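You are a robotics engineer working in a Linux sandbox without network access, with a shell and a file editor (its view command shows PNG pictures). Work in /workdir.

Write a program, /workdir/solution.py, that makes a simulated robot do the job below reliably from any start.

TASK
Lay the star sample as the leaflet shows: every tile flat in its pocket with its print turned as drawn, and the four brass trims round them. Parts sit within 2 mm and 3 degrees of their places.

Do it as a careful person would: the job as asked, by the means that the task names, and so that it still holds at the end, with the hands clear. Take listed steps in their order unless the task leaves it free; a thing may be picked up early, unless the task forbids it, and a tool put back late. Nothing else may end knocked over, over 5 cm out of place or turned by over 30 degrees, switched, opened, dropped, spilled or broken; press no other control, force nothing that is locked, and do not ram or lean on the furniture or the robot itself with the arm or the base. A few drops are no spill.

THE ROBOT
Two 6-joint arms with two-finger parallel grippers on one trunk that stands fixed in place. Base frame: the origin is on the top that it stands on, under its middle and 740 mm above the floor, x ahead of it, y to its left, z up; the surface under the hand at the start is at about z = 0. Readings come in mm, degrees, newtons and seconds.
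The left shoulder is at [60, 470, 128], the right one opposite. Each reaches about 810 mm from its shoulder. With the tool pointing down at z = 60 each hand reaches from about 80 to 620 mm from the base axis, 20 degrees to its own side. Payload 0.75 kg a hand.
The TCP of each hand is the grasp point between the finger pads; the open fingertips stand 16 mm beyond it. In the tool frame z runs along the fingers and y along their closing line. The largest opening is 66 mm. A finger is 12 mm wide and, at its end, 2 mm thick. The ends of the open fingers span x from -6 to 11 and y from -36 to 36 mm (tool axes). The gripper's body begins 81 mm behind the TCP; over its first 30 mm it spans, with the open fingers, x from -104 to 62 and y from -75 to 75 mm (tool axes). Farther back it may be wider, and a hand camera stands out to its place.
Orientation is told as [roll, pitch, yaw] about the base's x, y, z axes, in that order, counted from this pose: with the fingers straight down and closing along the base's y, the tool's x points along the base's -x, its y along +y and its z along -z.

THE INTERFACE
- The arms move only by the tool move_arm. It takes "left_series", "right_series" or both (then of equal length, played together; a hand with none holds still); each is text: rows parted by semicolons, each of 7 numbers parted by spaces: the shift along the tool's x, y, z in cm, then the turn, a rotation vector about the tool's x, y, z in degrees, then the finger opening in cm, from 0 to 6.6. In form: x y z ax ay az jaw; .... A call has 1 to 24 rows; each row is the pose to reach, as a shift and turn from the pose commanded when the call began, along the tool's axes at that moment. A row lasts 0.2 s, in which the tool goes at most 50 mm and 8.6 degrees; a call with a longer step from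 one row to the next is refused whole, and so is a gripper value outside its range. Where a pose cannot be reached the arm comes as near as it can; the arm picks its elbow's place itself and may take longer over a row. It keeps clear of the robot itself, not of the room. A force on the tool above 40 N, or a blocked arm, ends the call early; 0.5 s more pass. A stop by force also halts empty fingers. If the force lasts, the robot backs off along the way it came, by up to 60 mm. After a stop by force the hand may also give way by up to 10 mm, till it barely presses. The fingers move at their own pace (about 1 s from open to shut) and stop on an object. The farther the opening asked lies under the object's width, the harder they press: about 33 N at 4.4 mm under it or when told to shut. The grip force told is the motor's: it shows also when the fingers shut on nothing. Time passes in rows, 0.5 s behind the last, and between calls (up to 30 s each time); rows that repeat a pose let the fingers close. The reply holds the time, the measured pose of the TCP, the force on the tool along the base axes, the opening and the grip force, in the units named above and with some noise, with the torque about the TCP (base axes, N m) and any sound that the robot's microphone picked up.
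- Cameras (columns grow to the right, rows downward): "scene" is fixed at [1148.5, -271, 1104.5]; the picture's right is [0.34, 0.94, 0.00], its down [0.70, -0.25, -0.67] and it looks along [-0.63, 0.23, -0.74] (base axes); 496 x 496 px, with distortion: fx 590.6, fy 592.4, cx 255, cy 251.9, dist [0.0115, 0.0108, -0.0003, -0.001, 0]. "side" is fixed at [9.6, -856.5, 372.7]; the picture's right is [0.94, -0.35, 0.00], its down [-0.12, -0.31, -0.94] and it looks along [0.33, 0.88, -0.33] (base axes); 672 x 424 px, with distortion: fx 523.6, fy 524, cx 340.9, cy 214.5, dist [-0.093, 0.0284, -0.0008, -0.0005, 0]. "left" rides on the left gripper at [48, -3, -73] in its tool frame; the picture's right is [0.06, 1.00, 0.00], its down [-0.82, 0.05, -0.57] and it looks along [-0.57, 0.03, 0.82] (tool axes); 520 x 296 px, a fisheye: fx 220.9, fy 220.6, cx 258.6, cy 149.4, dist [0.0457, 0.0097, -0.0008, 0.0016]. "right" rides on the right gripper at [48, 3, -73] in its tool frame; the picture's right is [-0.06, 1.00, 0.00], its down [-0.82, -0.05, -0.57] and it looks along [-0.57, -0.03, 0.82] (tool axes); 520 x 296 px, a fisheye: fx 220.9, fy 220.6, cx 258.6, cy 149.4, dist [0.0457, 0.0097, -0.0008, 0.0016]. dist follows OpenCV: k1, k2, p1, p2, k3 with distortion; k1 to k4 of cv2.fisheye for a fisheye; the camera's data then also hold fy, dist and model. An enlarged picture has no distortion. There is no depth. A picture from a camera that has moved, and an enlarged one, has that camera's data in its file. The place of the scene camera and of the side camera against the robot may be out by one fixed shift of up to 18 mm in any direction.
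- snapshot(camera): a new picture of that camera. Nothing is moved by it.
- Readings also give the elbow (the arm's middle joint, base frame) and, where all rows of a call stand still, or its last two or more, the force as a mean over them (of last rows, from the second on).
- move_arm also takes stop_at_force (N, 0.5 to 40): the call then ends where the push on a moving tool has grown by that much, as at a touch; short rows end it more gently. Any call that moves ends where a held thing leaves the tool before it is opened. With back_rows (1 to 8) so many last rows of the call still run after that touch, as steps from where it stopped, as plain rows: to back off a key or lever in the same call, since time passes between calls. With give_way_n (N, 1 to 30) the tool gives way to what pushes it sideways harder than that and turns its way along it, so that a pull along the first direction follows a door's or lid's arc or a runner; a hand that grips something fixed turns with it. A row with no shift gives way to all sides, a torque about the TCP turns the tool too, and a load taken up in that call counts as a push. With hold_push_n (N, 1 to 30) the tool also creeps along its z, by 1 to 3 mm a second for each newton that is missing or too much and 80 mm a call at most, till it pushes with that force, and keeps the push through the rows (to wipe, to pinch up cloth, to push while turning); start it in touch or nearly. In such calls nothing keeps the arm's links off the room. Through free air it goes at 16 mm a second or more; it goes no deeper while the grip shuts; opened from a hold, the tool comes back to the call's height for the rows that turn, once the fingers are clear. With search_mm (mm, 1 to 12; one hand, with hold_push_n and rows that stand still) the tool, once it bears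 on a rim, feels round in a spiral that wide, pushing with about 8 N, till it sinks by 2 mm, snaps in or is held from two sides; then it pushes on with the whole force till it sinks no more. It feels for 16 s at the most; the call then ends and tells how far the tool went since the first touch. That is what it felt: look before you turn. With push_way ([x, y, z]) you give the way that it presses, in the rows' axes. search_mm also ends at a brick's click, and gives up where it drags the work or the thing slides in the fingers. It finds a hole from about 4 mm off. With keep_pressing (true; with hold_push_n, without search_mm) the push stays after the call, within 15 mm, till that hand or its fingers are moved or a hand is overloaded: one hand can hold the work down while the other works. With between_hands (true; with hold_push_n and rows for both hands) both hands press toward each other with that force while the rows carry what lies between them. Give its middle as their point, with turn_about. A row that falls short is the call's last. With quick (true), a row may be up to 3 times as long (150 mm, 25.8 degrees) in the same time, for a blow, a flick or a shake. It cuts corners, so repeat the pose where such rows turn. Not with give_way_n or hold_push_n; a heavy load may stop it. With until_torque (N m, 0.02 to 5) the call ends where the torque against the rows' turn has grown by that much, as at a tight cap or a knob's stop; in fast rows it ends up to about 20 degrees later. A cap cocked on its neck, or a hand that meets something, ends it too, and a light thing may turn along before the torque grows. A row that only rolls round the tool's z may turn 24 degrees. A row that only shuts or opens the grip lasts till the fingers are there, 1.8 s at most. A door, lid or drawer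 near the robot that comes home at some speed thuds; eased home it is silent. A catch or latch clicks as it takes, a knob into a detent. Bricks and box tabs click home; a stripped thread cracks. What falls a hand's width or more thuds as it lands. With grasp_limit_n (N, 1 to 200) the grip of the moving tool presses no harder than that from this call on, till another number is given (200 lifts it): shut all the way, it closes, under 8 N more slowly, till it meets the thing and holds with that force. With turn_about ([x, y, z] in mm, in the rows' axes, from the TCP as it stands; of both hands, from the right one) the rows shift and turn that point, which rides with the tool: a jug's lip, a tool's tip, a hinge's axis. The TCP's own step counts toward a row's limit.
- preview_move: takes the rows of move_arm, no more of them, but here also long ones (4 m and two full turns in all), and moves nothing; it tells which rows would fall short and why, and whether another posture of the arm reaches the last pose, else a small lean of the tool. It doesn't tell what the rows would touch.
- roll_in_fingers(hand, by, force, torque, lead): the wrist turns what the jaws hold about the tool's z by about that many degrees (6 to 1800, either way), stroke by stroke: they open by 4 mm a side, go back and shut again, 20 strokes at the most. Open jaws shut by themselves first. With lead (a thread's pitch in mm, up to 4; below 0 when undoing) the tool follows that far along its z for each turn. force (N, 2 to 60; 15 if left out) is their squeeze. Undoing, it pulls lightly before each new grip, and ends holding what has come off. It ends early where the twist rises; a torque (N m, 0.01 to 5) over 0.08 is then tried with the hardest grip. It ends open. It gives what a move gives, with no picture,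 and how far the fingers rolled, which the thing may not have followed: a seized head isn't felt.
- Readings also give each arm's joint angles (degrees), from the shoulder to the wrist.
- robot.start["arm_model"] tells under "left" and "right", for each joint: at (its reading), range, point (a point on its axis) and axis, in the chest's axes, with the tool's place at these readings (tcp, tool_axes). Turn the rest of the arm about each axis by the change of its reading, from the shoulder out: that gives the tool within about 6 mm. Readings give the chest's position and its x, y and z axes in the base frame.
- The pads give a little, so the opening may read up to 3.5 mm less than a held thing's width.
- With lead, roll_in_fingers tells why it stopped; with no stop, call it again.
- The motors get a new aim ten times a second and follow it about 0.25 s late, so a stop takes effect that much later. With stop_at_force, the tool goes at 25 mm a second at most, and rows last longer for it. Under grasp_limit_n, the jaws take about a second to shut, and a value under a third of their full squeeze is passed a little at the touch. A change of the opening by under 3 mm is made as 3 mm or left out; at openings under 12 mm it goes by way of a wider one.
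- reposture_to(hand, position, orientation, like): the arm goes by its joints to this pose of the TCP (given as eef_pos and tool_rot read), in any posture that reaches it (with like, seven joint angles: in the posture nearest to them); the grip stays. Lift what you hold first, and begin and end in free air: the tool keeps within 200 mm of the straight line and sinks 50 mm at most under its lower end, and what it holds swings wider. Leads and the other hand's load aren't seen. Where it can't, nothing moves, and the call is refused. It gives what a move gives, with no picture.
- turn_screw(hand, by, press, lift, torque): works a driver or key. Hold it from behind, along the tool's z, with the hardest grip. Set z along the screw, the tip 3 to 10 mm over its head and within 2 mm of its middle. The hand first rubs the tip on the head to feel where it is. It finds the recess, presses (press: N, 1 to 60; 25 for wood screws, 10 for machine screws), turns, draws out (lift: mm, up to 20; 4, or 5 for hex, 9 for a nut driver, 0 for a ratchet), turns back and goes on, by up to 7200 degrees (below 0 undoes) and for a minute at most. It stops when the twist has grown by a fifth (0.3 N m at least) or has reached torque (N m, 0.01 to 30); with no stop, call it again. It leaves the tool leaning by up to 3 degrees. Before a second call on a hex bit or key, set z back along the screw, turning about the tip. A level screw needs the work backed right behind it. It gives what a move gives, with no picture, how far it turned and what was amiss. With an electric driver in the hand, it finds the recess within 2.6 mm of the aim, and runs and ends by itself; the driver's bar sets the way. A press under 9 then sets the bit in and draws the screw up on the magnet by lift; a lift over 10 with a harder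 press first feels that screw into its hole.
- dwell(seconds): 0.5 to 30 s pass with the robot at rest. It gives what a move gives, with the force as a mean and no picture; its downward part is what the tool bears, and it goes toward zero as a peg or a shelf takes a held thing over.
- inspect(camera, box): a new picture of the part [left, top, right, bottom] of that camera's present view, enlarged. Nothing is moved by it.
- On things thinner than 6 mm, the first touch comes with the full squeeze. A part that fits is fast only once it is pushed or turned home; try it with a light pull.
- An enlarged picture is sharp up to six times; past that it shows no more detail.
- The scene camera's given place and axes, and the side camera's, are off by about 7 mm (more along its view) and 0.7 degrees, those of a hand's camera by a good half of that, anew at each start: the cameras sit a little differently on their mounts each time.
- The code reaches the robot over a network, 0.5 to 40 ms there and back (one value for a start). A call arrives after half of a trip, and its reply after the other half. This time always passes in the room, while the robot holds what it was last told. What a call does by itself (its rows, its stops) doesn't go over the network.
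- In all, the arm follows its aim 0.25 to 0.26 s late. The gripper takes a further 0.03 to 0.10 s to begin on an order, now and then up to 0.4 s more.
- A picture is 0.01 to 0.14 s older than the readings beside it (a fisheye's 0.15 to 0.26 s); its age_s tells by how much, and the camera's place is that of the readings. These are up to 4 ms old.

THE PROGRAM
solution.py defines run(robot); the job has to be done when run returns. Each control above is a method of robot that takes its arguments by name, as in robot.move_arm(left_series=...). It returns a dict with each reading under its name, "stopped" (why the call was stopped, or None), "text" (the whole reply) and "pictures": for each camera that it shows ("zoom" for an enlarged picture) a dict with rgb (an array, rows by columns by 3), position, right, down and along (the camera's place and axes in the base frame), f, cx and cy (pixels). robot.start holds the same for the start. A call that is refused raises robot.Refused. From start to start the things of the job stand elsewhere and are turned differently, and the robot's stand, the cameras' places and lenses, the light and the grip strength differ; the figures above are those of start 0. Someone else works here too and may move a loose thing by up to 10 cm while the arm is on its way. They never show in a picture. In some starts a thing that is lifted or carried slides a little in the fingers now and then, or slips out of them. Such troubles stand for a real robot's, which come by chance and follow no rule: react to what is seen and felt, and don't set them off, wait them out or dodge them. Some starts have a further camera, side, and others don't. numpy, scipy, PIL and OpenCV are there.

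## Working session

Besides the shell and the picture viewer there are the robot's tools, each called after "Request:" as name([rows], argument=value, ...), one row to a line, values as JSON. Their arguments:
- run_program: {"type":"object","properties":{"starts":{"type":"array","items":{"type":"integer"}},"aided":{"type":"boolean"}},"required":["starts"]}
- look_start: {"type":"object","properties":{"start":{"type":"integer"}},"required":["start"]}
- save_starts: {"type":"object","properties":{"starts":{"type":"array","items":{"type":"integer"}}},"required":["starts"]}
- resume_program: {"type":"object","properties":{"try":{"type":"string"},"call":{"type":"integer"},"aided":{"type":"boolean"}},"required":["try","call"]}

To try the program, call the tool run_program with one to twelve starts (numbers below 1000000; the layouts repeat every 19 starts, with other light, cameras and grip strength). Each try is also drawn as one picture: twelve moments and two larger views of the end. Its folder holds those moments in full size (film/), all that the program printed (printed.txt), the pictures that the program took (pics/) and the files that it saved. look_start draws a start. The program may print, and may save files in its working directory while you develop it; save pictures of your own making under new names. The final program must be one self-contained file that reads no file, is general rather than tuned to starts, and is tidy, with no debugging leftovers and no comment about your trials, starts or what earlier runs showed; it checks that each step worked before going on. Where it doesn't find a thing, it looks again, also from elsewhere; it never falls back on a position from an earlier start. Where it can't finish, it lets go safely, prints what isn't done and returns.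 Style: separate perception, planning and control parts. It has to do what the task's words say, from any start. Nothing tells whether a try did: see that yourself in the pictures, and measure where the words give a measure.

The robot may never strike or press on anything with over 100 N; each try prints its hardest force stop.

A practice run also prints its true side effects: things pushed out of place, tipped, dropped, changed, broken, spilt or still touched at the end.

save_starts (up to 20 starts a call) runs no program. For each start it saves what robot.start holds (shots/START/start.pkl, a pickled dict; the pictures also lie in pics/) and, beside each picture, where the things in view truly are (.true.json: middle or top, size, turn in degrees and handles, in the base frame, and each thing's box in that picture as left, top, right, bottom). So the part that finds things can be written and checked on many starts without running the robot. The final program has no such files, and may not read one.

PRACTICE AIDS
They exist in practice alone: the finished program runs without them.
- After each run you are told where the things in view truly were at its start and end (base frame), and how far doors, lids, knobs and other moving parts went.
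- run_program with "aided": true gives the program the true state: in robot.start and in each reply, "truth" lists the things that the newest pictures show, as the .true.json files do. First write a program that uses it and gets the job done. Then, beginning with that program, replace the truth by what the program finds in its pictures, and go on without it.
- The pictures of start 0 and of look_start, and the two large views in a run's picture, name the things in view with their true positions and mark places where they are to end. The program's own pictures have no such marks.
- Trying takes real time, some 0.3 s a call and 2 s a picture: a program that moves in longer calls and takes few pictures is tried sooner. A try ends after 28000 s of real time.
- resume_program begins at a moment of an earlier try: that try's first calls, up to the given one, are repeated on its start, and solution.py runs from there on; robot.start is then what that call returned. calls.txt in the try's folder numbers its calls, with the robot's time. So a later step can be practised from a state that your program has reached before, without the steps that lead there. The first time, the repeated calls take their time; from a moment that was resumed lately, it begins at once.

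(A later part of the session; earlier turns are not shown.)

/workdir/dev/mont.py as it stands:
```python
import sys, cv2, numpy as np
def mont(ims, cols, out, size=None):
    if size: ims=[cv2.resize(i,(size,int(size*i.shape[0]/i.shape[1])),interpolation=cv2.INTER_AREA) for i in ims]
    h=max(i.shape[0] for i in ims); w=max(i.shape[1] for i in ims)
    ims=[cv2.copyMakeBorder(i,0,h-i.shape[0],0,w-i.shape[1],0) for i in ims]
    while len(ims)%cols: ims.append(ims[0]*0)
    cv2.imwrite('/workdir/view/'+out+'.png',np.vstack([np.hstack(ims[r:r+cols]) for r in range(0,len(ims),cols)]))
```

```bash
cd /workdir; cat src/g_arm.py src/h_bench.py
```

```text
# ======================================================================================================
# Control: one soft arm and its camera
# ======================================================================================================

WIDE, CLOSE = (112, 0, 408, 296), (150, 0, 370, 220)


class Mishap(Exception):
    """A step did not go as planned: the hand met something, lost its load, or a thing was not where expected."""


class GridLost(Mishap):
    """The grid does not show where it was."""


class Load:
    """A part in the fingers, in the tool's axes: what was known as it was gripped, and how it sits now."""

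    def __init__(self, grasp, tool):
        self.part, self.breadth, self.origin = grasp.part, grasp.breadth, grasp.part.middle
        self.known = grasp.part.carried(inverse(tool))
        face = aligned(self.known.pose @ grasp.face, np.array([0.0, 1.0, 0.0]))
        face[1, 3] = 0
        self.known.pose = self.pose = face @ inverse(grasp.face)
        free = np.diag([1, 0, 1, 0, 1, 0])
        self.known.spread = free @ self.known.spread @ free + spread_of((0.2, 0.5, 0.2), (0.4, 0.3, 0.6))


class Arm:
    """Brings the fingers to poses in the room, allowing for the joints' offsets, sag and friction.

    A joint only follows once its command is some way ahead, so the commands lead the joints by the middle
    (sag) and the half width (slack) of that dead band. Both are learned further from every small step.
    """

    SCATTER = np.array([0.1, 0.2, 0.2, 0.15, 0.2, 0.18])

    def __init__(self, robot, side):
        self.robot, self.side, self.outward = robot, side, 1 if side == "left" else -1
        self.chain = Chain(robot.start, side)
        self.offsets, self.drift = np.zeros(6), np.zeros(6)
        self.sag, self.slack = np.array([0, -1.1, -0.55, 0, 0, 0]), np.array([0.3, 0.7, 0.45, 0.07, 0.13, 0.18])
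        self.mounts, self.mount_error, self.white = {}, np.eye(4), np.ones(3)
        self.opening, self.load = FULL_OPENING, None
        self.read(robot.start)
        self.command = self.reading

    def read(self, reply):
        def value(name):
            return np.array(reply[f"{self.side}_{name}"], float)
        axes = Rotation.from_euler("xyz", value("tool_rot"), degrees=True).as_matrix() @ TOOL_DOWN
        self.reading, self.all_joints = frame(value("eef_pos"), axes), value("joint angles")
        joints = self.chain.solve(self.reading, self.all_joints[Chain.JOINTS])
        self.joints = self.all_joints[Chain.JOINTS] if joints is None else joints
        self.width, self.force = float(value("grip_width")), value("contact_force")

    @property
    def tool(self):
        """Where the tool is believed to be in truth."""
        return twisted(self.chain.place(self.joints + self.offsets), self.drift)

    def locate(self, tool):
        """Take it that the tool is now at this pose."""
        self.drift = twist_between(self.chain.place(self.joints + self.offsets), tool)

    def joints_for(self, tool):
        joints = self.chain.reach(twisted(tool, -self.drift), self.offsets)
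        if joints is None:
            raise Mishap("a pose is out of reach")
        return joints

    def look(self, box=WIDE):
        picture = self.robot.inspect(camera=self.side, box=list(box))["pictures"]["zoom"]
        if box not in self.mounts:
            axes = np.transpose([picture["right"], picture["down"], picture["along"]])
            self.mounts[box] = inverse(self.reading) @ frame(picture["position"], axes)
            self.mounts[box][:3, 3] = next(iter(self.mounts.values()))[:3, 3]
        return View(picture, self.mount_error @ self.mounts[box], self.tool, self.width, self.white)

    def send(self, poses, **options):
        """Command these poses, one row each."""
        for first in range(0, len(poses), 24):
            part, back = poses[first:first + 24], inverse(self.command)
            twists = [twist_between(np.eye(4), back @ each) for each in part]
            rows = "; ".join(" ".join(f"{v:.4f}" for v in (*t[:3] / 10, *t[3:], self.opening / 10)) for t in twists)
            reply = self.robot.move_arm(**{f"{self.side}_series": rows}, **options)
            self.read(reply)
            self.command = part[-1]
            if reply["stopped"]:
                self.command = self.chain.place(self.joints + self.sag)
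                raise Mishap(reply["stopped"])

    def move(self, *tools, pace=30.0, **options):
        """Move the tool through these poses on straight lines."""
        path, way, rows = [self.joints], np.zeros(6), []
        for tool in tools:
            path += self.chain.line(path[-1], self.joints_for(tool), pace)
        for before, after in zip(path, path[1:]):
            way = np.where(np.abs(after - before) > 0.01, np.sign(after - before), way)
            rows += [joints + way * self.slack for joints in ([after] if rows else [before, after])]
        self.drive([*rows, rows[-1], path[-1]], **options)

    def drive(self, rows, **options):
        self.send([self.chain.place(joints + self.sag) for joints in rows], **options)

    def miss(self, tool):
        """The twist that the fingertips still have to make, in the level axes of that pose."""
        twist = twist_between(self.tool @ pose(FINGERTIP), tool @ pose(FINGERTIP))
        return (twist.reshape(2, 3) @ heading(tool)).ravel()

    def nudge(self, tool, tolerance, clearance=0.0):
        """One small step toward a pose, or to clearance mm above it.

        Every joint that moves ends a little off, so of the three big ones only those move that have to.
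        """
        now, slope = self.chain.forward(self.joints + self.offsets)
        slope[:3] += np.radians(np.cross(slope[3:].T, now[:3, :3] @ FINGERTIP)).T
        slope = np.kron(np.eye(2), heading(tool).T) @ slope / tolerance[:, None]
        miss, choices = self.miss(tool) / tolerance, []
        for big in itertools.product((0, 1), repeat=3):
            moved = np.r_[big, 1, 1, 1]
            solver = np.linalg.pinv(slope * moved)
            spread = np.linalg.norm(slope * moved * self.SCATTER, axis=1)
            if (np.abs(miss - slope @ solver @ miss) < 0.7).all():
                choices.append((spread @ spread, spread[2], moved, solver))
        _, spread, moved, solver = min(choices, key=lambda choice: choice[0])
        step = solver @ miss
        lift = max(clearance / tolerance[2], 1.2 * spread - 0.7, 0.0)
        if clearance:
            step += lift * np.linalg.pinv((slope * moved)[[0, 1, 2, 5]])[:, 2]
            way = np.sign(step)
        else:
            way, step = np.sign(step), step + lift * solver[:, 2]
        way *= moved * np.clip(np.abs(step) / 0.1 + (np.arange(6) < 3), 0, 1)
        start, shares = self.joints, [0.3, 0.6, 0.8, 0.95, 1, 1] if np.abs(step).max() > 1 else [1, 1]
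        self.drive([*(start + share * step + way * self.slack for share in shares), start + step])
        short = np.clip(start + step - self.joints, -0.6, 0.6) * (step * way > 0.3)
        self.sag, self.slack = self.sag + 0.1 * short, np.clip(self.slack + 0.1 * short * way, 0.03, 1.2)

    def grip(self, opening, **options):
        self.opening = opening
        self.send([self.command], **options)

    def reseat(self, tool):
        """Go to a pose in free air by the joints, which also tells again exactly what is commanded."""
        goal = self.joints_for(tool) + self.sag
        self.command = self.chain.place(goal)
        like = self.all_joints.copy()
        like[Chain.JOINTS] = goal
        angles = Rotation.from_matrix(self.command[:3, :3] @ TOOL_DOWN).as_euler("xyz", degrees=True)
        self.read(self.robot.reposture_to(hand=self.side, position=self.command[:3, 3].tolist(),
                                          orientation=angles.tolist(), like=like.tolist()))


# ======================================================================================================
# Control: looking round and keeping track of what lies where
# ======================================================================================================

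class Bench:
    """The two arms and all that is known of the grid, the loose parts and the laid ones."""

    def __init__(self, robot):
        self.arms = [Arm(robot, "left"), Arm(robot, "right")]
        self.grid, self.loose, self.slots = Thing("grid", pose((300, 0, 0))), [], leaflet()
        self.busy = None

    @property
    def laid(self):
        return [slot.part for slot in self.slots if slot.part]

    def parking(self, arm):
        return tool_pose((230, arm.outward * 400, 230))

    def use(self, arm):
        """Let this arm (or none) have the bench: the other one goes up and to its own side."""
        if self.busy not in (arm, None):
            self.rise(self.busy, 130)
            self.busy.move(self.parking(self.busy), pace=45)
        self.busy = arm

    def rise(self, arm, height):
        """Bring the fingertips straight up to at least this height, drawing in as far as the reach demands."""
        if fingertip_height(arm.tool) < height - 8:
            tool, shoulder = at_height(arm.tool, height), arm.chain.points[0]
            for _ in range(20):
                joints = arm.chain.reach(twisted(tool, -arm.drift), arm.offsets)
                if joints is not None and joints[2] > 25:
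                    break
                tool[:2, 3] += 5 * unit(shoulder[:2] - tool[:2, 3])
            arm.move(tool, pace=20)

    def travel(self, arm, goal):
        """Go to a pose above the work; large turns are made well back from the leaflet."""
        self.use(arm)
        self.rise(arm, TRAVEL_HEIGHT)
        start, arm.drift = arm.tool, np.zeros(6)
        way = []
        if abs(arm.joints_for(goal) - arm.joints)[5] > 50 or arm.load and arm.load.part.kind == "trim":
            way = [pose((min(0, 370 - tool[0, 3]), 0, 0)) @ tool for tool in (start, goal) if tool[0, 3] > 380]
        arm.move(*way, goal, pace=30 if arm.load else 45)

    def view_from(self, arm, tool):
        self.use(arm)
        self.rise(arm, TRAVEL_HEIGHT)
        arm.opening = FULL_OPENING
        self.travel(arm, tool)
        return arm.look()

    def calibrate(self):
        """Find the grid, and learn from several views of it each camera's mount and each arm's joint offsets."""
        for arm in self.arms:
            arm.reseat(tool_pose((*arm.tool[:2, 3], 260)))
        for arm in self.arms:
            arm.move(self.parking(arm), pace=45)
        for _ in range(4):
            try:
                sightings = [sighting for arm in self.arms for sighting in self.study_grid(arm)]
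                self.grid.pose, offsets = joint_offsets(sightings, self.grid.pose)
                for arm in self.arms:
                    arm.offsets, arm.drift = offsets[arm], np.zeros(6)
                dbg('grid', self.grid.position, yaw_of(self.grid.pose), [a.offsets for a in self.arms], 'worst', np.abs([twist_between(a.chain.place(q + a.offsets), self.grid.pose @ T) for a, q, T in sightings]).max(0))
                first = self.arms[0]
                return self.sight_grid(first, self.view_from(first, tool_pose(self.grid.position + (-80, 80, 110))))
            except Mishap as mishap:
                dbg('survey', mishap)
                self.recover()
        raise Mishap("the grid could not be made out")

    def study_grid(self, arm):
        """Sightings of the grid from four sides; the fingers, seen in all, tell how the camera is mounted."""
        views, joints = [self.find_grid(arm)], [arm.joints]
        floor = carry(self.grid.pose, [slot.pose[:3, 3] for slot in self.slots])
        colour = np.median(views[0].colours(floor, views[0].cover([]), 0.0), 0) * arm.white
        arm.white = colour / colour.mean()
        for x, y, yaw in ((-90, 70, 0), (-10, 40, 90), (40, 80, -120)):
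            arm.move(tool_pose(self.grid.position + (x, arm.outward * y, 110), arm.outward * yaw), pace=45)
            views.append(arm.look())
            joints.append(arm.joints)
        correction = fit_fingers(views)
        if correction is None:
            raise Mishap("the fingers could not be made out")
        arm.mount_error = correction @ arm.mount_error
        views[0].tool = views[0].tool @ inverse(correction)
        for k, view in enumerate(views):
            view.mount = correction @ view.mount
            if k:
                drift = twist_between(arm.chain.place(joints[k - 1]), views[k - 1].tool)
                view.tool = twisted(arm.chain.place(joints[k]), drift)
                self.sight_grid(arm, view, loose=3.0)
        return [(arm, angles, inverse(self.grid.pose) @ view.tool) for angles, view in zip(joints, views)]

    def find_grid(self, arm):
        """Find the grid afresh from high above; what is laid in it goes with it. Returns the view."""
        for x, y, yaw in ((230, 30, 0), (160, 90, 0), (280, 110, -40), (200, -20, 30)):
            view = self.view_from(arm, tool_pose((x, arm.outward * y, 230), arm.outward * yaw))
            place = locate_grid(view, [inverse(self.grid.pose) @ part.pose for part in self.laid], self.laid)
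            if place is not None:
                for part in self.laid:
                    part.pose = place @ inverse(self.grid.pose) @ part.pose
                self.grid.pose = place
                arm.locate(view.tool)
                return view
        raise Mishap("the grid is not in sight")

    def sight_grid(self, arm, view, loose=1.0, others=()):
        """Tell from a view where the tool is against the grid; loose scales how far off it may be."""
        believed, landmarks = view.tool, [self.grid, *self.laid]
        scale = loose * pixels_per_mm(view, carry(believed, FINGERTIP) * (1, 1, 0) + (0, 0, FLOOR))
        found = fit(view, landmarks, narrowing(max(5 * scale, 5)), spread_of(3 * loose, 0.7 * loose), others=others)
        share = sum(edges.count(2.0) for edges in found.values()) / max(sum(edges.expected for edges in found.values()), 60)
        jump = twist_between(believed @ pose(FINGERTIP), view.tool @ pose(FINGERTIP))
        view.note = 'grid %.2f %s' % (share, jump[[0, 1, 2, 5]])
        if share < 0.5 or np.linalg.norm(jump[:3]) > 9 * loose or np.linalg.norm(jump[3:]) > 2 * loose:
            dbg(view.note)
            raise GridLost("the grid is not where it was")
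        arm.locate(view.tool)

    def scan(self, view, middle, half):
        """Note the loose parts that a view shows round middle; of a trim it tells only roughly where it is."""
        for tile in find_tiles(view, middle, half, self.laid):
            self.loose = [part for part in self.loose
                          if part.kind == "trim" or np.linalg.norm(part.position - tile.position) > 35] + [tile]
        trims = [part for part in self.loose + self.laid if part.kind == "trim"]
        for bar in bar_guesses(view, middle, half, trims):
            self.loose.append(Thing("trim", raised(bar, -TRIM_HEIGHT / 2)))

    def study_trim(self, rough):
        """Look straight down on a trim to tell exactly where and how it lies; the result takes its place."""
        self.loose.remove(rough)
        place = pose(rough.middle, (0, 0, yaw_of(rough.pose)))
        for _ in range(3):
            view = self.view_from(*overhead(self.arms, place))
            bars = bar_guesses(view, place[:3, 3], 180, [part for part in self.laid if part.kind == "trim"])
            if not bars:
                break
            place = min(bars, key=lambda bar: np.linalg.norm(carry(inverse(place), bar[:3, 3]) * (0.2, 1, 0)))
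            if (np.abs(carry(inverse(place), view.camera[:3, 3])[:2]) < (25, 11)).all():
                trim = identify_trim(view, place)
                dbg('   study', place[:2, 3], ' '.join('%.0f/%.2f/%d' % (s, e.share(), ends_seen(e)) for s, e in sorted(identify_trim.fits, key=lambda x: -x[0])[:6]), trim and (trim.middle, yaw_of(trim.pose), trim.pose[2, :3], np.sqrt(np.diag(trim.spread))))
                if trim:
                    self.loose = [part for part in self.loose if part.kind != "trim" or trim.distance([part.middle]) > 5]
                    self.loose.append(trim)
                    return trim
        raise Mishap("a trim is not where it was")

    def missing(self, kind):
        wanted = sum(slot.kind == kind and not slot.part for slot in self.slots)
        return wanted - sum(part.kind == kind for part in self.loose)

    def search(self, kinds):
        """Look over the bench, the likeliest places first, till enough parts of these kinds are known."""
        for x, y in ((220, 245), (220, 380), (140, 160), (320, 300), (140, 330), (300, 130), (260, 520), (200, 10)):
            for arm in sorted(self.arms, key=lambda arm: arm is not self.busy):
                if all(self.missing(kind) <= 0 for kind in kinds):
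                    return
                spot = np.array([x, self.grid.position[1] + arm.outward * y, 250])
                self.scan(self.view_from(arm, tool_pose(spot)), spot + (110, 0, 0), 240)

    def recover(self):
        """After a mishap: get the busy hand up into free air and make sure of what it is commanded."""
        arm = self.busy
        try:
            self.rise(arm, TRAVEL_HEIGHT + 10)
        except Mishap as mishap:
            dbg('rise', mishap)
        arm.reseat(at_height(arm.tool, max(fingertip_height(arm.tool), TRAVEL_HEIGHT + 30)))
```

```bash
cd /workdir; cat src/i_job.py; cd dev; cat wrap.py ed.py show.py x5.py mk019.py; cat src_v1/i_job.py | tail -90
```

```text
# ======================================================================================================
# Control: taking parts and laying them
# ======================================================================================================

class Layer:
    """Takes one part after another to its slot, steering by the hand's camera."""

    def __init__(self, bench):
        self.bench = bench

    def servo(self, arm, sight, aim, tolerance, hover=0.0, capture=np.inf, tries=14):
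        """Look and nudge in turn till the fingertips are at aim(); the tolerance widens as the tries go by.

        The hand stays hover mm above that while it is farther off to the side, or turned more, than capture.
        """
        tolerance = np.array(tolerance, float)
        for count in range(tries):
            sight()
            miss = arm.miss(aim())
            dbg('      miss', miss, self.note)
            if (np.abs(miss) <= tolerance * (1 + count / tries)).all():
                return
            arm.nudge(aim(), tolerance, 0.0 if (np.abs(miss[[0, 1, 5]]) < capture).all() else hover)
        raise Mishap("the hand does not settle")

    def sight_part(self, arm, part, box, reach):
        """Correct a loose part's pose from a new picture; reach is how many mm it may be off."""
        view, seen, before = arm.look(box), copy.copy(part), part.pose
        others = [thing for thing in self.bench.loose + self.bench.laid if thing is not part]
        edges = refine_loose(view, seen, others, narrowing(reach * pixels_per_mm(view, carry(view.tool, FINGERTIP) * (1, 1, 0) + UP * part.top)), reach, 4.0)
        if edges.share(1.6) < 0.55 or np.linalg.norm(seen.position - part.position) > 2.5 * reach:
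            dbg('lost part %.2f' % edges.share(1.6), twist_between(before, seen.pose))
            self.bench.loose.remove(part)
            raise Mishap(f"a {part.kind} part is not where it was")
        part.spread = part.spread + spread_of(reach / 9, reach / 30)
        s = part.surprise(seen.pose, edges.spread)
        part.learn(seen.pose, edges.spread)
        if part.kind != "trim" and tilt_of(part.pose) < 4:
            part.learn(aligned(part.pose, UP), spread_of(100.0, (0.4, 0.4, 100.0)))
        self.note = 'part %.2f s%.1f seen %s sd %s -> %s z %.1f tilt %.1f' % (edges.share(), s, twist_between(before, seen.pose), np.sqrt(np.diag(edges.spread))[[0, 1, 2, 3, 4]], twist_between(before, part.pose)[[0, 1, 2, 4]], part.position[2], tilt_of(part.pose))

    def take(self, arm, grasp):
        bench, part = self.bench, grasp.part
        bench.use(arm)
        bench.rise(arm, TRAVEL_HEIGHT)
        arm.opening = FULL_OPENING
        if part.kind == "trim":
            bench.travel(arm, at_least(grasp.end_view, TRAVEL_HEIGHT))
            self.sight_part(arm, part, CLOSE, 10.0)
            dbg('   end', self.note)
        bench.travel(arm, at_height(grasp.tool, TRAVEL_HEIGHT + 5))
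        self.sight_part(arm, part, WIDE, 4.0 if part.kind == "trim" else 7.0)
        dbg('   above', self.note)
        if grasp.make_room(bench.loose + bench.laid) == np.inf:
            raise Mishap("there is no room for the fingers")
        self.close_on(arm, grasp)
        arm.move(raised(arm.tool, 4), at_height(arm.tool, TRAVEL_HEIGHT), pace=12)
        self.sight_load(arm)
        dbg('   lifted', self.note, arm.force)

    def close_on(self, arm, grasp):
        """From a little way off, bring the open fingers round a part and grip it."""
        part, side = grasp.part, min(1.5, grasp.gap / 2.5)
        box, turn = (WIDE, 0.8) if part.kind == "trim" else (CLOSE, 1.5)
        arm.opening = grasp.opening
        arm.move(backed(grasp.tool, grasp.depth + 7), pace=15)
        self.servo(arm, lambda: self.sight_part(arm, part, box, 3.0), lambda: grasp.tool, (1.5, side, 1.0, 1.6, 1.6, turn),
                   hover=grasp.depth + 5, capture=(4, max(grasp.gap - 3, 1.0), 3))
        arm.grip(max(grasp.breadth - 10, 0))
        self.bench.loose.remove(part)
        arm.load = Load(grasp, arm.tool)
        dbg('   gripped', arm.width, arm.load.pose[:3, 3], np.sqrt(np.diag(arm.load.known.spread)), arm.force)
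        self.check_grip(arm)

    def check_grip(self, arm):
        if abs(arm.width - arm.load.breadth + 1) > 2.5:
            raise Mishap("the part is not in the fingers")

    def sight_load(self, arm):
        """Measure how the part sits in the fingers; returns the view, in which the part hides what is behind it."""
        self.check_grip(arm)
        load = arm.load
        view = arm.look(WIDE if load.part.kind == "trim" else CLOSE)
        for reach, give in ((8, 2.0), (30, 6.0)):
            seen = Thing(load.part.kind, view.tool @ load.pose)
            spread = spread_of((2 * give, 1.0, 2 * give), (0.5, give, 1.0), view.tool[:3, :3])
            edges = fit(view, [seen], narrowing(reach), free={seen: spread})[seen]
            if edges.share(1.6) > 0.6:
                break
        else:
            dbg('held', edges.share())
            raise Mishap("the part cannot be made out in the fingers")
        part = load.known.carried(view.tool)
        s = part.surprise(seen.pose, edges.spread)
        if not part.learn(seen.pose, edges.spread):
            load.known = part.carried(inverse(view.tool))
        before, load.pose = load.pose, inverse(view.tool) @ part.pose
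        self.note = 'held %.2f s%.1f seen %s -> %s' % (edges.share(), s, twist_between(load.known.pose, inverse(view.tool) @ seen.pose), twist_between(load.known.pose, load.pose)[[0, 1, 2, 4]])
        view.riders.append(carry(load.pose, part.shape.corners))
        return view

    def sight_both(self, arm, loose):
        view = self.sight_load(arm)
        self.bench.sight_grid(arm, view, loose)
        self.note += ' ' + view.note

    def put(self, arm, place):
        """Let the held part go just over a place in the grid, with the fingertips clear of the laid tiles.

        A trim comes down a little outside its place, where the mitres of its neighbours leave it more room.
        """
        bench, part = self.bench, arm.load.part

        def aim(outward=0.0):
            tool = bench.grid.pose @ place @ pose((0, outward, RIM_TOP - FLOOR + 1.0)) @ inverse(arm.load.pose)
            return at_least(tool, TILE_TOP + 2.2)

        def sight():
            self.sight_both(arm, 0.6)
        bench.travel(arm, at_height(aim(), TRAVEL_HEIGHT))
        self.sight_both(arm, 1.5)
        dbg('   over', self.note, arm.force)
        if part.kind == "trim":
            arm.move(raised(aim(4.0), 17), pace=12)
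            self.servo(arm, sight, lambda: raised(aim(4.0), 2.5), (1.2, 1.2, 1.5, 1.5, 0.6, 0.4), 14.0, (2.2, 2.2, 0.8))
            self.servo(arm, sight, lambda: aim(0.6), (0.6, 0.55, 1.5, 1.5, 0.6, 0.25))
        else:
            arm.move(raised(aim(), 10), pace=12)
            self.servo(arm, sight, aim, (0.55, 0.55, 1.4, 1.5, 1.5, 0.6), 9.0, (2.2, 2.2, 1.5))
        arm.grip(arm.load.breadth + 10)
        arm.load, part.pose = None, bench.grid.pose @ place
        bench.rise(arm, TRAVEL_HEIGHT)

    def seated(self, arm, part, place):
        bench, place = self.bench, self.bench.grid.pose @ place
        if part.kind == "trim":
            bench.travel(arm, overhead([arm], place, bench.grid.position)[1])
            arm.grip(FULL_OPENING)
        view = arm.look(WIDE if part.kind == "trim" else CLOSE)
        bench.sight_grid(arm, view, others=[part])
        edges = refine_loose(view, part, bench.laid, narrowing(12), 3.0, 4.0)
        dbg('   seated %.2f' % edges.share(), twist_between(np.eye(4), inverse(place) @ part.pose), np.sqrt(np.diag(edges.spread)), view.note)
        part.pose = place
        return True

    def lay_one(self, step):
        bench = self.bench
        kind = next(slot.kind for slot in bench.slots if slot.step == step)
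        bench.search([kind])
        pairs = pairings(bench.arms, [part for part in bench.loose if part.kind == kind],
                         [slot for slot in bench.slots if slot.kind == kind and not slot.part], bench.grid.pose)
        pairs.sort(key=lambda pair: stretch(bench.busy or bench.arms[0], pair[1].pose))
        for _, part, slot in (pair for pair in pairs if pair[2].step == step):
            if kind == "trim":
                part = bench.study_trim(part)
                if on_its_side(part):
                    dbg('LYING')
                    continue
            places = [bench.grid.pose @ place for place in slot.places()]
            choice = best_grasp(bench.arms, part, places, bench.loose + bench.laid)
            if choice:
                arm, grasp, k = choice
                dbg(arm.side, slot, 'from', part.position, 'yaw', grasp.yaw, 'lean', grasp.lean, 'gap', grasp.gap, 'slot yaw %.0f' % wrapped(yaw_of(places[k]) + grasp.yaw))
                self.take(arm, grasp)
                self.put(arm, slot.places()[k])
                if not self.seated(arm, part, slot.places()[k]):
                    dbg('NOT SEATED')
                slot.part = part
                return
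        raise Mishap(f"no {kind} part can be taken")


def run(robot):
    bench = Bench(robot)

# ---------------- development wrapper ----------------
import pickle, time, traceback
np.set_printoptions(precision=2, suppress=True, linewidth=200)
class Rec:
    def __init__(s, robot):
        s.robot = robot; s.log = [('start', {}, s.strip(robot.start), None)]; s.start = robot.start; s.Refused = robot.Refused; s.tag = None; s.npic = 0; s.fits = []; s.t = 0
    def strip(s, r):
        d = dict(r); d['pictures'] = {c: {k: v for k, v in p.items() if k != 'rgb'} for c, p in r.get('pictures', {}).items()}
        d.pop('text', None)
        return d
    def __getattr__(s, name):
        def f(**kw):
            r = getattr(s.robot, name)(**kw)
            if name == 'inspect': s.npic += 1
            s.t = r.get('t', s.t)
            s.log.append((name, kw, s.strip(r), s.tag)); return r
        return f
    def save(s): pickle.dump(s.log, open('log.pkl', 'wb')); pickle.dump(s.fits, open('fits.pkl', 'wb'))
REC = None
def dbg(*a):
    with open('dbg.txt', 'a') as f: print('[%d p%d t%.0f]' % (len(REC.log) - 1, REC.npic - 1, REC.t), *a, file=f)
    if str(a[0])[:3].isupper(): print('[%d]' % (len(REC.log) - 1), *[str(x)[:90] for x in a])
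STATES = {}
def checkpoint(bench):
    robots = [a.robot for a in bench.arms]
    def plain(x):
        if isinstance(x, Thing): return (x.kind, x.pose, x.spread)
    STATES[len(REC.log) - 1] = pickle.dumps(dict(arms=[{k: v for k, v in vars(a).items() if k in ('offsets', 'drift', 'sag', 'slack', 'mounts', 'mount_error', 'white', 'opening', 'command')} for a in bench.arms],
        grid=bench.grid.pose, loose=[plain(p) for p in bench.loose], laid=[plain(s.part) for s in bench.slots], busy=bench.arms.index(bench.busy) if bench.busy else None, start={k: REC.start[k] for k in ('arm_model', 'chest position')}, spots=getattr(bench, 'spots', [])))
    pickle.dump(STATES, open('states.pkl', 'wb'))
def restore(robot, text):
    import base64
    d = pickle.loads(base64.b64decode(text)); robot.start = {**d['start'], **robot.start}; robot.log[0][2].update(d['start']); bench = Bench(robot)
    def thing(x):
        if x: t = Thing(x[0], x[1]); t.spread = x[2]; return t
    for a, v in zip(bench.arms, d['arms']): vars(a).update(v)
    bench.grid.pose, bench.loose, bench.busy = d['grid'], [thing(x) for x in d['loose']], None if d['busy'] is None else bench.arms[d['busy']]
    if d['spots']: bench.spots = d['spots']
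    for s, x in zip(bench.slots, d['laid']): s.part = thing(x)
    return bench
_look = Arm.look
def look(self, *a, **k):
    v = _look(self, *a, **k); v.number = REC.npic - 1; v.side = self.side; v.white = self.white; return v
Arm.look = look
_fit = fit
def fit(view, things, *a, **k):
    before = view.tool.copy(); f = _fit(view, things, *a, **k)
    REC.fits.append(dict(n=getattr(view, 'number', -1), side=getattr(view, 'side', None), white=getattr(view, 'white', None), before=before, tool=view.tool.copy(), mount=view.mount, opening=view.opening, things=[(t.kind, t.pose.copy(), f[t].count(), f[t].expected) for t in things]))
    return f
_run = globals().get('experiment') or run
def run(robot):
    global REC
    REC = Rec(robot); t0 = time.process_time()
    try: _run(REC)
    except Exception: print(traceback.format_exc())
    finally: print('cpu %.0f s, sim %.0f s, calls %d, pictures %d' % (time.process_time() - t0, REC.t, len(REC.log), REC.npic)); REC.save()
_look2 = Arm.look
def look2(self, *a, **k):
    v = _look2(self, *a, **k); REC.fits.append(dict(n=v.number, side=v.side, white=v.white, before=v.tool, tool=v.tool, mount=v.mount, opening=v.opening, things=[], hold=self.load.pose if self.load else None)); return v
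Arm.look = look2
def sub(f,a,b,n=1):
    import glob
    f=glob.glob('/workdir/src/'+f+'*')[0] if '/' not in f else f
    s=open(f).read(); assert a in s,(f,a); open(f,'w').write(s.replace(a,b) if n==0 else s.replace(a,b,n))
def cut(f,a,b,new):
    """replace from the start of a up to (not including) b"""
    import glob
    f=glob.glob('/workdir/src/'+f+'*')[0] if '/' not in f else f
    s=open(f).read(); i=s.index(a); j=s.index(b,i+1) if b else len(s); open(f,'w').write(s[:i]+new+s[j:])
from lib import *
def views(run):
    run=run if os.path.isdir(run) else glob.glob('/workdir/runs/'+run)[0]
    log=pickle.load(open(run+'/log.pkl','rb')); fs=sorted(glob.glob(run+'/pics/*_zoom.png'),key=lambda f:int(os.path.basename(f).split('_')[0])); F=pickle.load(open(run+'/fits.pkl','rb'))
    ps=[r['pictures']['zoom'] for n,k,r,t in log if n=='inspect']
    def get(n,which=-1,before=False):
        p=dict(ps[n]); p['rgb']=cv2.imread(fs[n])[:,:,::-1]; f=[x for x in F if x['n']==n and not(x['things'] and x['things'][0][0]=='fingers')]
        if not f: return View(p,np.eye(4),np.eye(4),66),[]
        return View(p,f[which]['mount'],f[which]['before' if before else 'tool'],f[which]['opening'],f[which]['white']),[x for x in f if x['things']]
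    return get,len(ps)
def picture(get,n,s=1.0,raw=False):
    v,f=get(n); im=draw(v,{},s)
    for x in ([] if raw else f[-2:] if len(f)<6 else f):
        v.tool=x['tool']
        for kind,P,c,e in x['things']:
            t=Thing(kind,P); sh=t.shape; Q=carry(P,sh.point); sight=unit(v.camera[:3,3]-Q)@P[:3,:3]; use=((sh.first*sight).sum(1)>sh.grazing)!=((sh.second*sight).sum(1)>sh.grazing); use&=v.in_camera(Q)[:,2]>10
            col=dict(centre=(0,0,255),point=(0,255,0),corner=(255,0,255),trim=(255,255,0),grid=(0,255,255)).get(kind)
            for a in v.project(Q[use]):
                if np.abs(a).max()<2000: cv2.circle(im,tuple((((a+.5)*s-.5)*16).astype(int)),10,col,-1,cv2.LINE_AA,4)
    cv2.putText(im,str(n),(5,20),0,0.7,(0,0,255),2); return im
if __name__=='__main__':
    get,N=views(sys.argv[1]); ns=sys.argv[2:]
    mont([picture(get,int(n.strip('r')),raw='r' in n) for n in ns],min(len(ns),3 if len(ns)!=4 else 2),'a')

def experiment(robot):
    bench = restore(robot, STATE); layer = Layer(bench)
    for arm in bench.arms: arm.reseat(bench.parking(arm))
    bench.search(['trim']); dbg('bars', [(p.kind, p.position, round(yaw_of(p.pose))) for p in bench.loose])
    for k in range(4):
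        checkpoint(bench)
        layer.lay_one(6)
    bench.use(None)
# state at the end of a 019 run, for resuming
from lib import *
import re,base64
run=glob.glob('/workdir/runs/'+sys.argv[1])[0]; log=pickle.load(open(run+'/log.pkl','rb')); F=pickle.load(open(run+'/fits.pkl','rb'))
l=[x for x in open(run+'/printed.txt') if '] grid [' in x][-1]; nums=[float(x) for x in re.findall(r'-?\d+\.\d*',l.split('grid',1)[1])]
G=pose((nums[0],nums[1],0),(0,0,nums[3])); offs=np.array(nums[4:16]).reshape(2,6); arms=[]
ps=[(k,r['pictures']['zoom'],i) for i,(n,k,r,t) in enumerate(log) if n=='inspect']
for side,off in zip(('left','right'),offs):
    mounts={}
    for n,(k,p,i) in enumerate(ps):
        if k['camera']==side:
            last=[r for _,_,r,_ in log[:i+1] if side+'_eef_pos' in r][-1]; box=tuple(k['box'])
            if box not in mounts:
                mounts[box]=inverse(read_pose(last,side))@frame(p['position'],np.transpose([p['right'],p['down'],p['along']])); mounts[box][:3,3]=next(iter(mounts.values()))[:3,3]
            f=[x for x in F if x['n']==n][0]; err=f['mount']@inverse(mounts[box]); white=f['white']
    arms.append(dict(offsets=off,mounts=mounts,mount_error=err,white=white))
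d=dict(arms=arms,grid=G,loose=[],laid=[(s.kind,G@s.pose,np.eye(6)) if s.step<6 else None for s in leaflet()],busy=None,start={k:log[0][2][k] for k in ('arm_model','chest position')},spots=[])
print('STATE=%r'%base64.b64encode(pickle.dumps(d)).decode())
        if np.median(moved) > steady:
            arm.hold = inverse(view.tool) @ part.pose
        self.note = 'held %.2f %s %.1fpx depth %.1f' % (edges.share(), change[[0, 1, 2, 4]], np.median(moved), crown(part)[2, 3] - fingertip_height(view.tool))
        view.riders.append(carry(arm.hold, part.shape.corners))

    def sight_both(self, arm, loose):
        view = arm.look(CLOSE)
        self.sight_held(arm, view)
        self.bench.sight_grid(arm, view, loose)
        self.note += ' ' + view.note

    def put(self, arm, place):
        """Let the held part go just over a place in the grid, with the fingertips clear of the laid tiles."""
        bench, part = self.bench, arm.held

        def aim(height=0.0):
            tool = raised(bench.grid.pose @ place @ inverse(arm.hold), 0.5)
            return raised(tool, max(0.0, RELEASE_HEIGHT - fingertip_height(tool)) + height)
        bench.travel(arm, at_height(aim(), TRAVEL_HEIGHT))
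        self.sight_both(arm, 1.5)
        dbg('   over', self.note)
        arm.move(aim(11), pace=12)
        self.servo(arm, lambda: self.sight_both(arm, 0.6), lambda: aim(10), (1.5, 1.5, 3, 1, 1, 1.2))
        tolerance = np.array((0.55, 0.55, 1.0, 1.5, 1.5, 0.6))
        arm.nudge(aim(1), tolerance, FINGERTIP)
        self.servo(arm, lambda: self.sight_both(arm, 0.5), aim, tolerance)
        arm.grip(breadth(part) + 10)
        arm.held, part.pose = None, bench.grid.pose @ place
        bench.rise(arm, TRAVEL_HEIGHT)

    def seated(self, arm, part, place):
        """Whether a part that was let go lies flat in its place; in doubt it is looked at from other sides too."""
        bench, place = self.bench, self.bench.grid.pose @ place
        spring = stiffness(3.0, 5.0)
        for count in range(3):
            if count == 1:
                further = viewpoints(arm, place)
            if count:
                bench.travel(arm, further[count - 1])
            view = arm.look(CLOSE)
            bench.sight_grid(arm, view, others=[part])
            edges = fit(view, [part], narrowing(12), free={part: (part.pose, spring)}, others=bench.laid)[part]
            spring, off = edges.certainty, twist_between(place, part.pose)
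            dbg('   seated %.2f' % edges.share(), off, view.note)
            if edges.share() > 0.6 and (np.abs(off) < np.array((1.1, 1.1, 1.0, 1.6, 1.6, 1.6)) * (1 + 0.2 * count)).all():
                part.pose = place
                fit(view, [part], narrowing(5), free={part: (place, stiffness((0.2, 0.2, 0.01), (0.01, 0.01, 0.3)))}, others=bench.laid)
                return True
        return False

    def lay_one(self, step):
        bench = self.bench
        kind = next(slot.kind for slot in bench.slots if slot.step == step)
        bench.search([kind])
        pairs = pairings(bench.arms, [part for part in bench.loose if part.kind == kind],
                         [slot for slot in bench.slots if slot.kind == kind and not slot.part], bench.grid.pose)
        pairs.sort(key=lambda pair: stretch(bench.busy or bench.arms[0], pair[1].pose))
        for _, part, slot in (pair for pair in pairs if pair[2].step == step):
            places = [bench.grid.pose @ place for place in slot.places()]
            choice = best_grasp(bench.arms, part, places, bench.loose + bench.laid)
            if choice:
                arm, grasp, k = choice
                dbg(arm.side, slot, 'from', part.position, 'yaw', grasp.yaw, 'lean', grasp.lean, 'gap', grasp.gap, 'slot yaw %.0f' % wrapped(yaw_of(places[k]) + grasp.yaw))
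                self.take(arm, grasp)
                self.put(arm, slot.places()[k])
                if not self.seated(arm, part, slot.places()[k]):
                    dbg('NOT SEATED')
                slot.part = part
                return
        raise Mishap(f"no {kind} part can be taken")


def run(robot):
    bench = Bench(robot)
    layer = Layer(bench)
    bench.calibrate()
    bench.search(["centre", "point", "corner"])
    for step in (2, 3, 4, 5):
        for attempt in range(7):
            if any(slot.step == step and not slot.part for slot in bench.slots):
                try:
                    layer.lay_one(step)
                except Mishap as mishap:
                    dbg('MISHAP', mishap)
                    if bench.busy.held: return
                    bench.recover()
    for arm in bench.arms:
        for y in (330, 400):
            bench.view_from(arm, tool_pose((345, bench.grid.position[1] + arm.outward * y + 10, 150), 90)); dbg('trimview', arm.side)
    bench.use(None)
```

```bash
cd /workdir/dev; cat ../runs/020_start13/dbg.txt | cut -c1-260; python3 show.py '020*' 25 26 27 28 29 r29; cat lib.py
```

```text
[7 p1 t717] bars [('trim', array([459.  , 403.44,  12.  ]), -6), ('trim', array([336.  , 445.44,  12.  ]), -2), ('trim', array([ 321.  , -284.56,   12.  ]), 2), ('trim', array([ 303.  , -335.56,   12.  ]), 7)]
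[10 p2 t725]    study [ 297.   -332.56] 6463/0.92/2 6115/0.87/2 5923/0.86/0 5827/0.60/0 5633/0.39/0 5159/0.51/1 (array([ 299.74, -331.3 ,   18.8 ]), np.float64(-172.57303587574026), array([-0.,  0.,  1.]), array([2.47, 0.66, 1.46, 0.48, 2.88, 0.48]))
[10 p2 t725] right the trim of step 6 at (-114, 0) mm from the grid's middle from [ 299.75 -331.3     9.8 ] yaw 0 lean 0 gap 7.0 slot yaw 83
[12 p3 t731]    end part 1.00 s1.9 seen [-3.1  -2.07 -2.83 -0.05  0.39  0.32] sd [2.14 0.48 4.67 0.5  3.13] -> [-1.27 -1.79 -0.13 -1.02] z 9.7 tilt 1.1
[14 p4 t733]    above part 0.80 s1.5 seen [-0.78 -0.15  0.67 -0.19  1.48 -0.16] sd [3.61 0.63 3.45 0.44 2.39] -> [-0.46 -0.09  1.42  1.09] z 11.1 tilt 0.0
[16 p5 t735]       miss [ -0.64  -0.51 -15.08   0.14  -0.29   0.08] part 0.79 s0.9 seen [-0.17 -0.   -0.03 -0.05  0.37 -0.11] sd [2.86 0.57 2.68 0.38 1.75] -> [-0.05  0.01  0.24  0.16] z 11.3 tilt 0.2
[18 p6 t737]       miss [ 0.33  0.36 -2.7   0.26 -0.44  0.08] part 0.83 s0.8 seen [-0.15  0.07 -0.13 -0.04  0.34 -0.05] sd [2.87 0.54 2.5  0.36 1.59] -> [-0.06  0.05  0.16  0.09] z 11.5 tilt 0.3
[20 p7 t739]       miss [ 0.29  0.21 -1.95  0.17 -0.35  0.08] part 0.83 s0.5 seen [-0.07 -0.25 -0.23 -0.01  0.11 -0.02] sd [2.87 0.55 2.49 0.36 1.58] -> [ 0.   -0.18 -0.05  0.02] z 11.5 tilt 0.3
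[22 p8 t740]       miss [ 0.54  0.38 -1.78  0.16 -0.47  0.06] part 0.82 s0.5 seen [-0.09 -0.24 -0.19 -0.01  0.1  -0.02] sd [2.87 0.54 2.49 0.36 1.58] -> [-0.   -0.16 -0.02  0.02] z 11.4 tilt 0.3
[24 p9 t741]       miss [ 0.89  0.49 -1.65  0.16 -0.5   0.05] part 0.81 s0.3 seen [-0.13 -0.06 -0.21 -0.02  0.18 -0.01] sd [2.87 0.54 2.49 0.36 1.58] -> [-0.05 -0.05  0.03  0.03] z 11.5 tilt 0.3
[26 p10 t742]       miss [ 0.63 -0.19 -0.84 -0.02 -0.24 -0.03] part 0.84 s1.0 seen [-0.12  0.35 -0.24  0.02 -0.16  0.06] sd [2.86 0.55 2.49 0.36 1.57] -> [ 0.05  0.24 -0.15 -0.04] z 11.3 tilt 0.3
[27 p10 t743]    gripped 11.0 [ 1.86 -0.   27.29] [0.87 0.5  0.83 0.4  0.49 0.6 ] [ 1.8  0.1 -0.2]
[29 p11 t746]    lifted held 0.82 s0.3 seen [-0.12  0.08  0.14  0.   -0.14  0.02] -> [-0.03  0.07  0.02 -0.06] [-0.5 -1.6  0.5]
[32 p12 t754]    over held 0.86 s0.3 seen [-0.11  0.11 -0.02  0.01 -0.04  0.1 ] -> [-0.02  0.08 -0.02 -0.04] grid 0.96 [ 1.19 -1.58  0.35  0.04] [ 0.1  1.6 -1.6]
[34 p13 t756]       miss [  0.13  -0.65 -10.73   0.11  -0.55  -0.21] held 0.82 s0.3 seen [ 0.17  0.08 -0.19  0.01  0.03  0.16] -> [ 0.01  0.05 -0.03 -0.01] grid 0.89 [-0.36  0.76  0.44  0.02]
[36 p14 t758]       miss [ 1.29 -0.74  0.29  0.17 -0.43 -0.1 ] held 0.82 s0.4 seen [ 0.21  0.07 -0.3   0.01  0.05  0.18] -> [ 0.01  0.05 -0.05 -0.02] grid 0.87 [-0.14 -0.02  0.17 -0.05]
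[38 p15 t759]       miss [-0.18 -0.45  0.47  0.34 -0.07  0.02] held 0.82 s0.4 seen [ 0.22  0.07 -0.23  0.01  0.05  0.2 ] -> [ 0.01  0.05 -0.04 -0.01] grid 0.87 [ 0.07 -0.2  -0.03  0.07]
[39 p16 t759]       miss [-0.16 -3.88 -2.01  0.38 -0.06  0.  ] held 0.82 s0.3 seen [ 0.2   0.07 -0.22  0.01  0.05  0.2 ] -> [ 0.01  0.05 -0.03 -0.  ] grid 0.87 [-0.03 -0.02 -0.02  0.01]
[41 p17 t760]       miss [ 0.67  0.    3.04  0.1  -0.49  0.14] held 0.79 s0.4 seen [ 0.17  0.05 -0.24  0.01  0.06  0.23] -> [ 0.01  0.03 -0.04 -0.01] grid 0.71 [-0.19 -0.52 -0.21 -0.03]
[43 p18 t761]       miss [-0.8   0.29  2.78  0.08 -0.26  0.09] held 0.78 s0.3 seen [ 0.19  0.04 -0.16  0.01  0.1   0.2 ] -> [ 0.02  0.03 -0.01  0.03] grid 0.76 [ 0.41  0.88  0.24 -0.  ]
[45 p19 t763]       miss [ 0.6  -0.03  2.75  0.06 -0.54  0.03] held 0.78 s0.4 seen [ 0.2   0.04 -0.19  0.01  0.11  0.22] -> [ 0.02  0.02 -0.02  0.03] grid 0.72 [-0.81 -0.46 -0.41  0.01]
[47 p20 t764]       miss [ 0.93  0.14  1.42  0.07 -0.67  0.01] held 0.79 s0.4 seen [ 0.18  0.03 -0.14  0.01  0.11  0.25] -> [ 0.03  0.02 -0.01  0.04] grid 0.73 [ 0.29  0.3  -0.19 -0.02]
[49 p21 t765]       miss [-0.94  0.08  0.57  0.11 -0.21  0.02] held 0.79 s0.4 seen [ 0.16  0.04 -0.13  0.01  0.11  0.24] -> [ 0.03  0.03 -0.01  0.04] grid 0.78 [0.21 0.44 0.31 0.05]
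[51 p22 t767]       miss [ 0.87 -0.03  0.58  0.03 -0.61  0.04] held 0.79 s0.4 seen [ 0.18  0.05 -0.18  0.01  0.11  0.24] -> [ 0.02  0.03 -0.02  0.03] grid 0.73 [0.46 0.27 0.13 0.01]
[53 p23 t768]       miss [-0.21  0.08  0.77  0.14 -0.22  0.02] held 0.78 s0.4 seen [ 0.2   0.04 -0.19  0.01  0.11  0.24] -> [ 0.03  0.02 -0.02  0.03] grid 0.78 [-0.46 -1.   -0.14 -0.01]
[58 p24 t777]    seated 0.97 [-0.16 -0.15  0.09  0.    0.11  0.18] [0.51 2.19 1.22 2.69 0.44 0.41] grid 0.99 [ 0.35  0.19 -0.12 -0.1 ]
[61 p25 t784]    study [ 318.   -284.56] 6548/0.80/2 6547/0.84/2 6171/0.87/0 6167/0.67/0 5497/0.58/1 5209/0.44/0 (array([ 319.83, -283.79,   19.12]), np.float64(2.0588275575052464), array([ 0., -0.,  1.]), array([2.2 , 0.41, 1.16, 0.31, 2.82, 0.32]))
[61 p25 t784] right the trim of step 6 at (-0, -114) mm from the grid's middle from [ 319.84 -283.79   10.12] yaw 0 lean 0 gap 7.0 slot yaw 173
[63 p26 t789]    end part 0.75 s1.5 seen [ 1.64 -1.79  0.05  0.   -0.08 -0.05] sd [2.61 0.57 6.49 0.33 3.7 ] -> [ 0.96 -1.57 -0.05  0.91] z 10.1 tilt 0.8
[65 p27 t791]    above part 0.81 s1.0 seen [ 0.43  0.16  0.16  0.03 -0.94 -0.3 ] sd [3.66 0.43 3.34 0.31 2.31] -> [ 0.22  0.04  0.7  -0.68] z 10.8 tilt 0.2
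[67 p28 t793]       miss [  0.67   0.3  -14.69   0.18  -0.07  -0.29] part 0.73 s0.8 seen [ 0.01 -0.4  -0.28  0.   -0.04 -0.19] sd [3.   0.4  2.69 0.32 3.52] -> [-0.02 -0.25 -0.08  0.03] z 10.7 tilt 0.2
[69 p29 t795] lost part 0.54 [-0.01  0.3  -0.03 -0.    0.06  0.07]
import glob,pickle,sys,os,time
def dbg(*a): print(*a)
for _f in sorted(glob.glob('/workdir/src/[a-z]_*.py')): exec(compile(open(_f).read(),_f,'exec'))
from mont import mont
from scipy.optimize import least_squares
np.set_printoptions(precision=2,suppress=True,linewidth=200)
def load(run):
    run=run if os.path.isdir(run) else glob.glob('/workdir/runs/'+run)[0]
    log=pickle.load(open(run+'/log.pkl','rb')); fs=sorted(glob.glob(run+'/pics/*_zoom.png')); out=[];last=log[0][2];k=0
    for name,kw,r,tag in log:
        if 't' in r: last=r
        if name=='inspect':
            p=dict(r['pictures']['zoom']); p['rgb']=cv2.imread(fs[k])[:,:,::-1]; p['tag']=tag; p['read']=last; p['cam']=kw['camera']; p['file']=fs[k]; p['start']=log[0][2]; k+=1; out.append(p)
    return out
def read_pose(r,side): return frame(r[side+'_eef_pos'],Rotation.from_euler('xyz',r[side+'_tool_rot'],degrees=True).as_matrix()@TOOL_DOWN)
def mkview(p,fix=np.eye(4),white=(1,1,1)):
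    T=read_pose(p['read'],p['cam']); C=frame(p['position'],np.array([p['right'],p['down'],p['along']]).T)
    return View(p,fix@inverse(T)@C,T,p['read'][p['cam']+'_grip_width'],white)
def draw(view,found,s=1.5,gamma=0.7):
    im=cv2.resize((255*np.clip(view.rgb[:,:,::-1]/255,0,1)**gamma).astype(np.uint8),None,fx=s,fy=s,interpolation=cv2.INTER_CUBIC)
    for e in found.values():
        err,_,pts=e.errors(); u=view.project(pts)
        for a,b,r in zip(u,e.pixels,err):
            c=(0,255,0) if abs(r)<0.6 else (0,255,255) if abs(r)<1.2 else (0,0,255)
            cv2.circle(im,tuple((((a+.5)*s-.5)*16).astype(int)),16,c,-1,cv2.LINE_AA,4)
    return im
RUNS=sorted(glob.glob('/workdir/runs/009_*'))
import json
def dataset(tags):
    """yields (K, side, tag, view with predicted tool, truth things)"""
    OUT=pickle.load(open('/workdir/dev/g1.pkl','rb'))
    for run in RUNS:
        K=run.split('start')[1]; tr=json.load(open(f'/workdir/shots/{K}/pics/000_scene.true.json'))['things']; ps=load(run)
        G=pose((*tr[0]['centre'][:2],0),(0,0,wrapped(tr[0]['yaw'],90)))
        for side in ('left','right'):
            os_=[o for o in OUT if o['K']==K and o['side']==side]; ch=Chain(ps[0]['start'],side); fix=os_[0]['fix']
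            A=[];b=[]
            for o in os_:
                T,J=ch.forward(o['q']); d=ch.solve(o['T'],o['q'])-o['q']; W=np.diag([1,1,1,3,3,3.]); A.append(W@J); b.append(W@J@d)
            off=np.linalg.lstsq(np.vstack(A),np.concatenate(b),rcond=None)[0]
            p0=[p for p in ps if p['file']==os_[0]['file']][0]; v=mkview(p0,fix); v.tool=os_[0]['T']
            X=carry(G,[((i-1.5)*53,(j-1.5)*53,14) for i in range(4) for j in range(4)]); X=X[v.shows(X,v.cover([]),30)]
            w=np.median(v.sample(v.project(X)[None])[0],0); lum=w.mean(); w=w/w.mean()
            for p in ps:
                if p['cam']==side and p['tag'] in tags:
                    v=mkview(p,fix,w); q=ch.solve(v.tool,np.array(p['read'][side+'_joint angles'])[Chain.JOINTS]); v.tool=ch.place(q+off); v.white=w; v.lum=lum; v.G=G
                    yield K,side,p['tag'],v,tr
def overlay(v,things,s=1.0):
    im=draw(v,{},s)
    for t in things:
        sh=t.shape; P=carry(t.pose,sh.point); sight=unit(v.camera[:3,3]-P)@t.pose[:3,:3]; use=((sh.first*sight).sum(1)>sh.grazing)!=((sh.second*sight).sum(1)>sh.grazing); use&=v.in_camera(P)[:,2]>10
        c=dict(centre=(0,0,255),point=(0,255,0),corner=(255,0,255),trim=(255,255,0),grid=(0,255,255)).get(t.kind,(255,255,255))
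        for a in v.project(P[use]): cv2.circle(im,tuple((((a+.5)*s-.5)*16).astype(int)),10,c,-1,cv2.LINE_AA,4)
    return im
def joint_log(run,side):
    """per move call: (index, rows of commanded joints, joints before, joints after)"""
    log=pickle.load(open(run+'/log.pkl','rb')); ch=Chain(log[0][2],side); C=read_pose(log[0][2],side); out=[]
    def jq(r): return ch.solve(read_pose(r,side),np.array(r[side+'_joint angles'])[Chain.JOINTS])
    q=jq(log[0][2])
    for i,(name,kw,r,tag) in enumerate(log):
        if name=='reposture_to' and kw['hand']==side: C=frame(kw['position'],Rotation.from_euler('xyz',kw['orientation'],degrees=True).as_matrix()@TOOL_DOWN); q=jq(r)
        if name=='move_arm' and side+'_series' in kw:
            rows=np.array([[float(v) for v in x.split()] for x in kw[side+'_series'].split(';')]); P=[C@pose(x[:3]*10,x[3:6]) for x in rows]; C=P[-1]; q1=jq(r)
            out.append((i,np.array([ch.solve(p,q1) for p in P[-4:]]),q,q1,r)); q=q1
    return out
```

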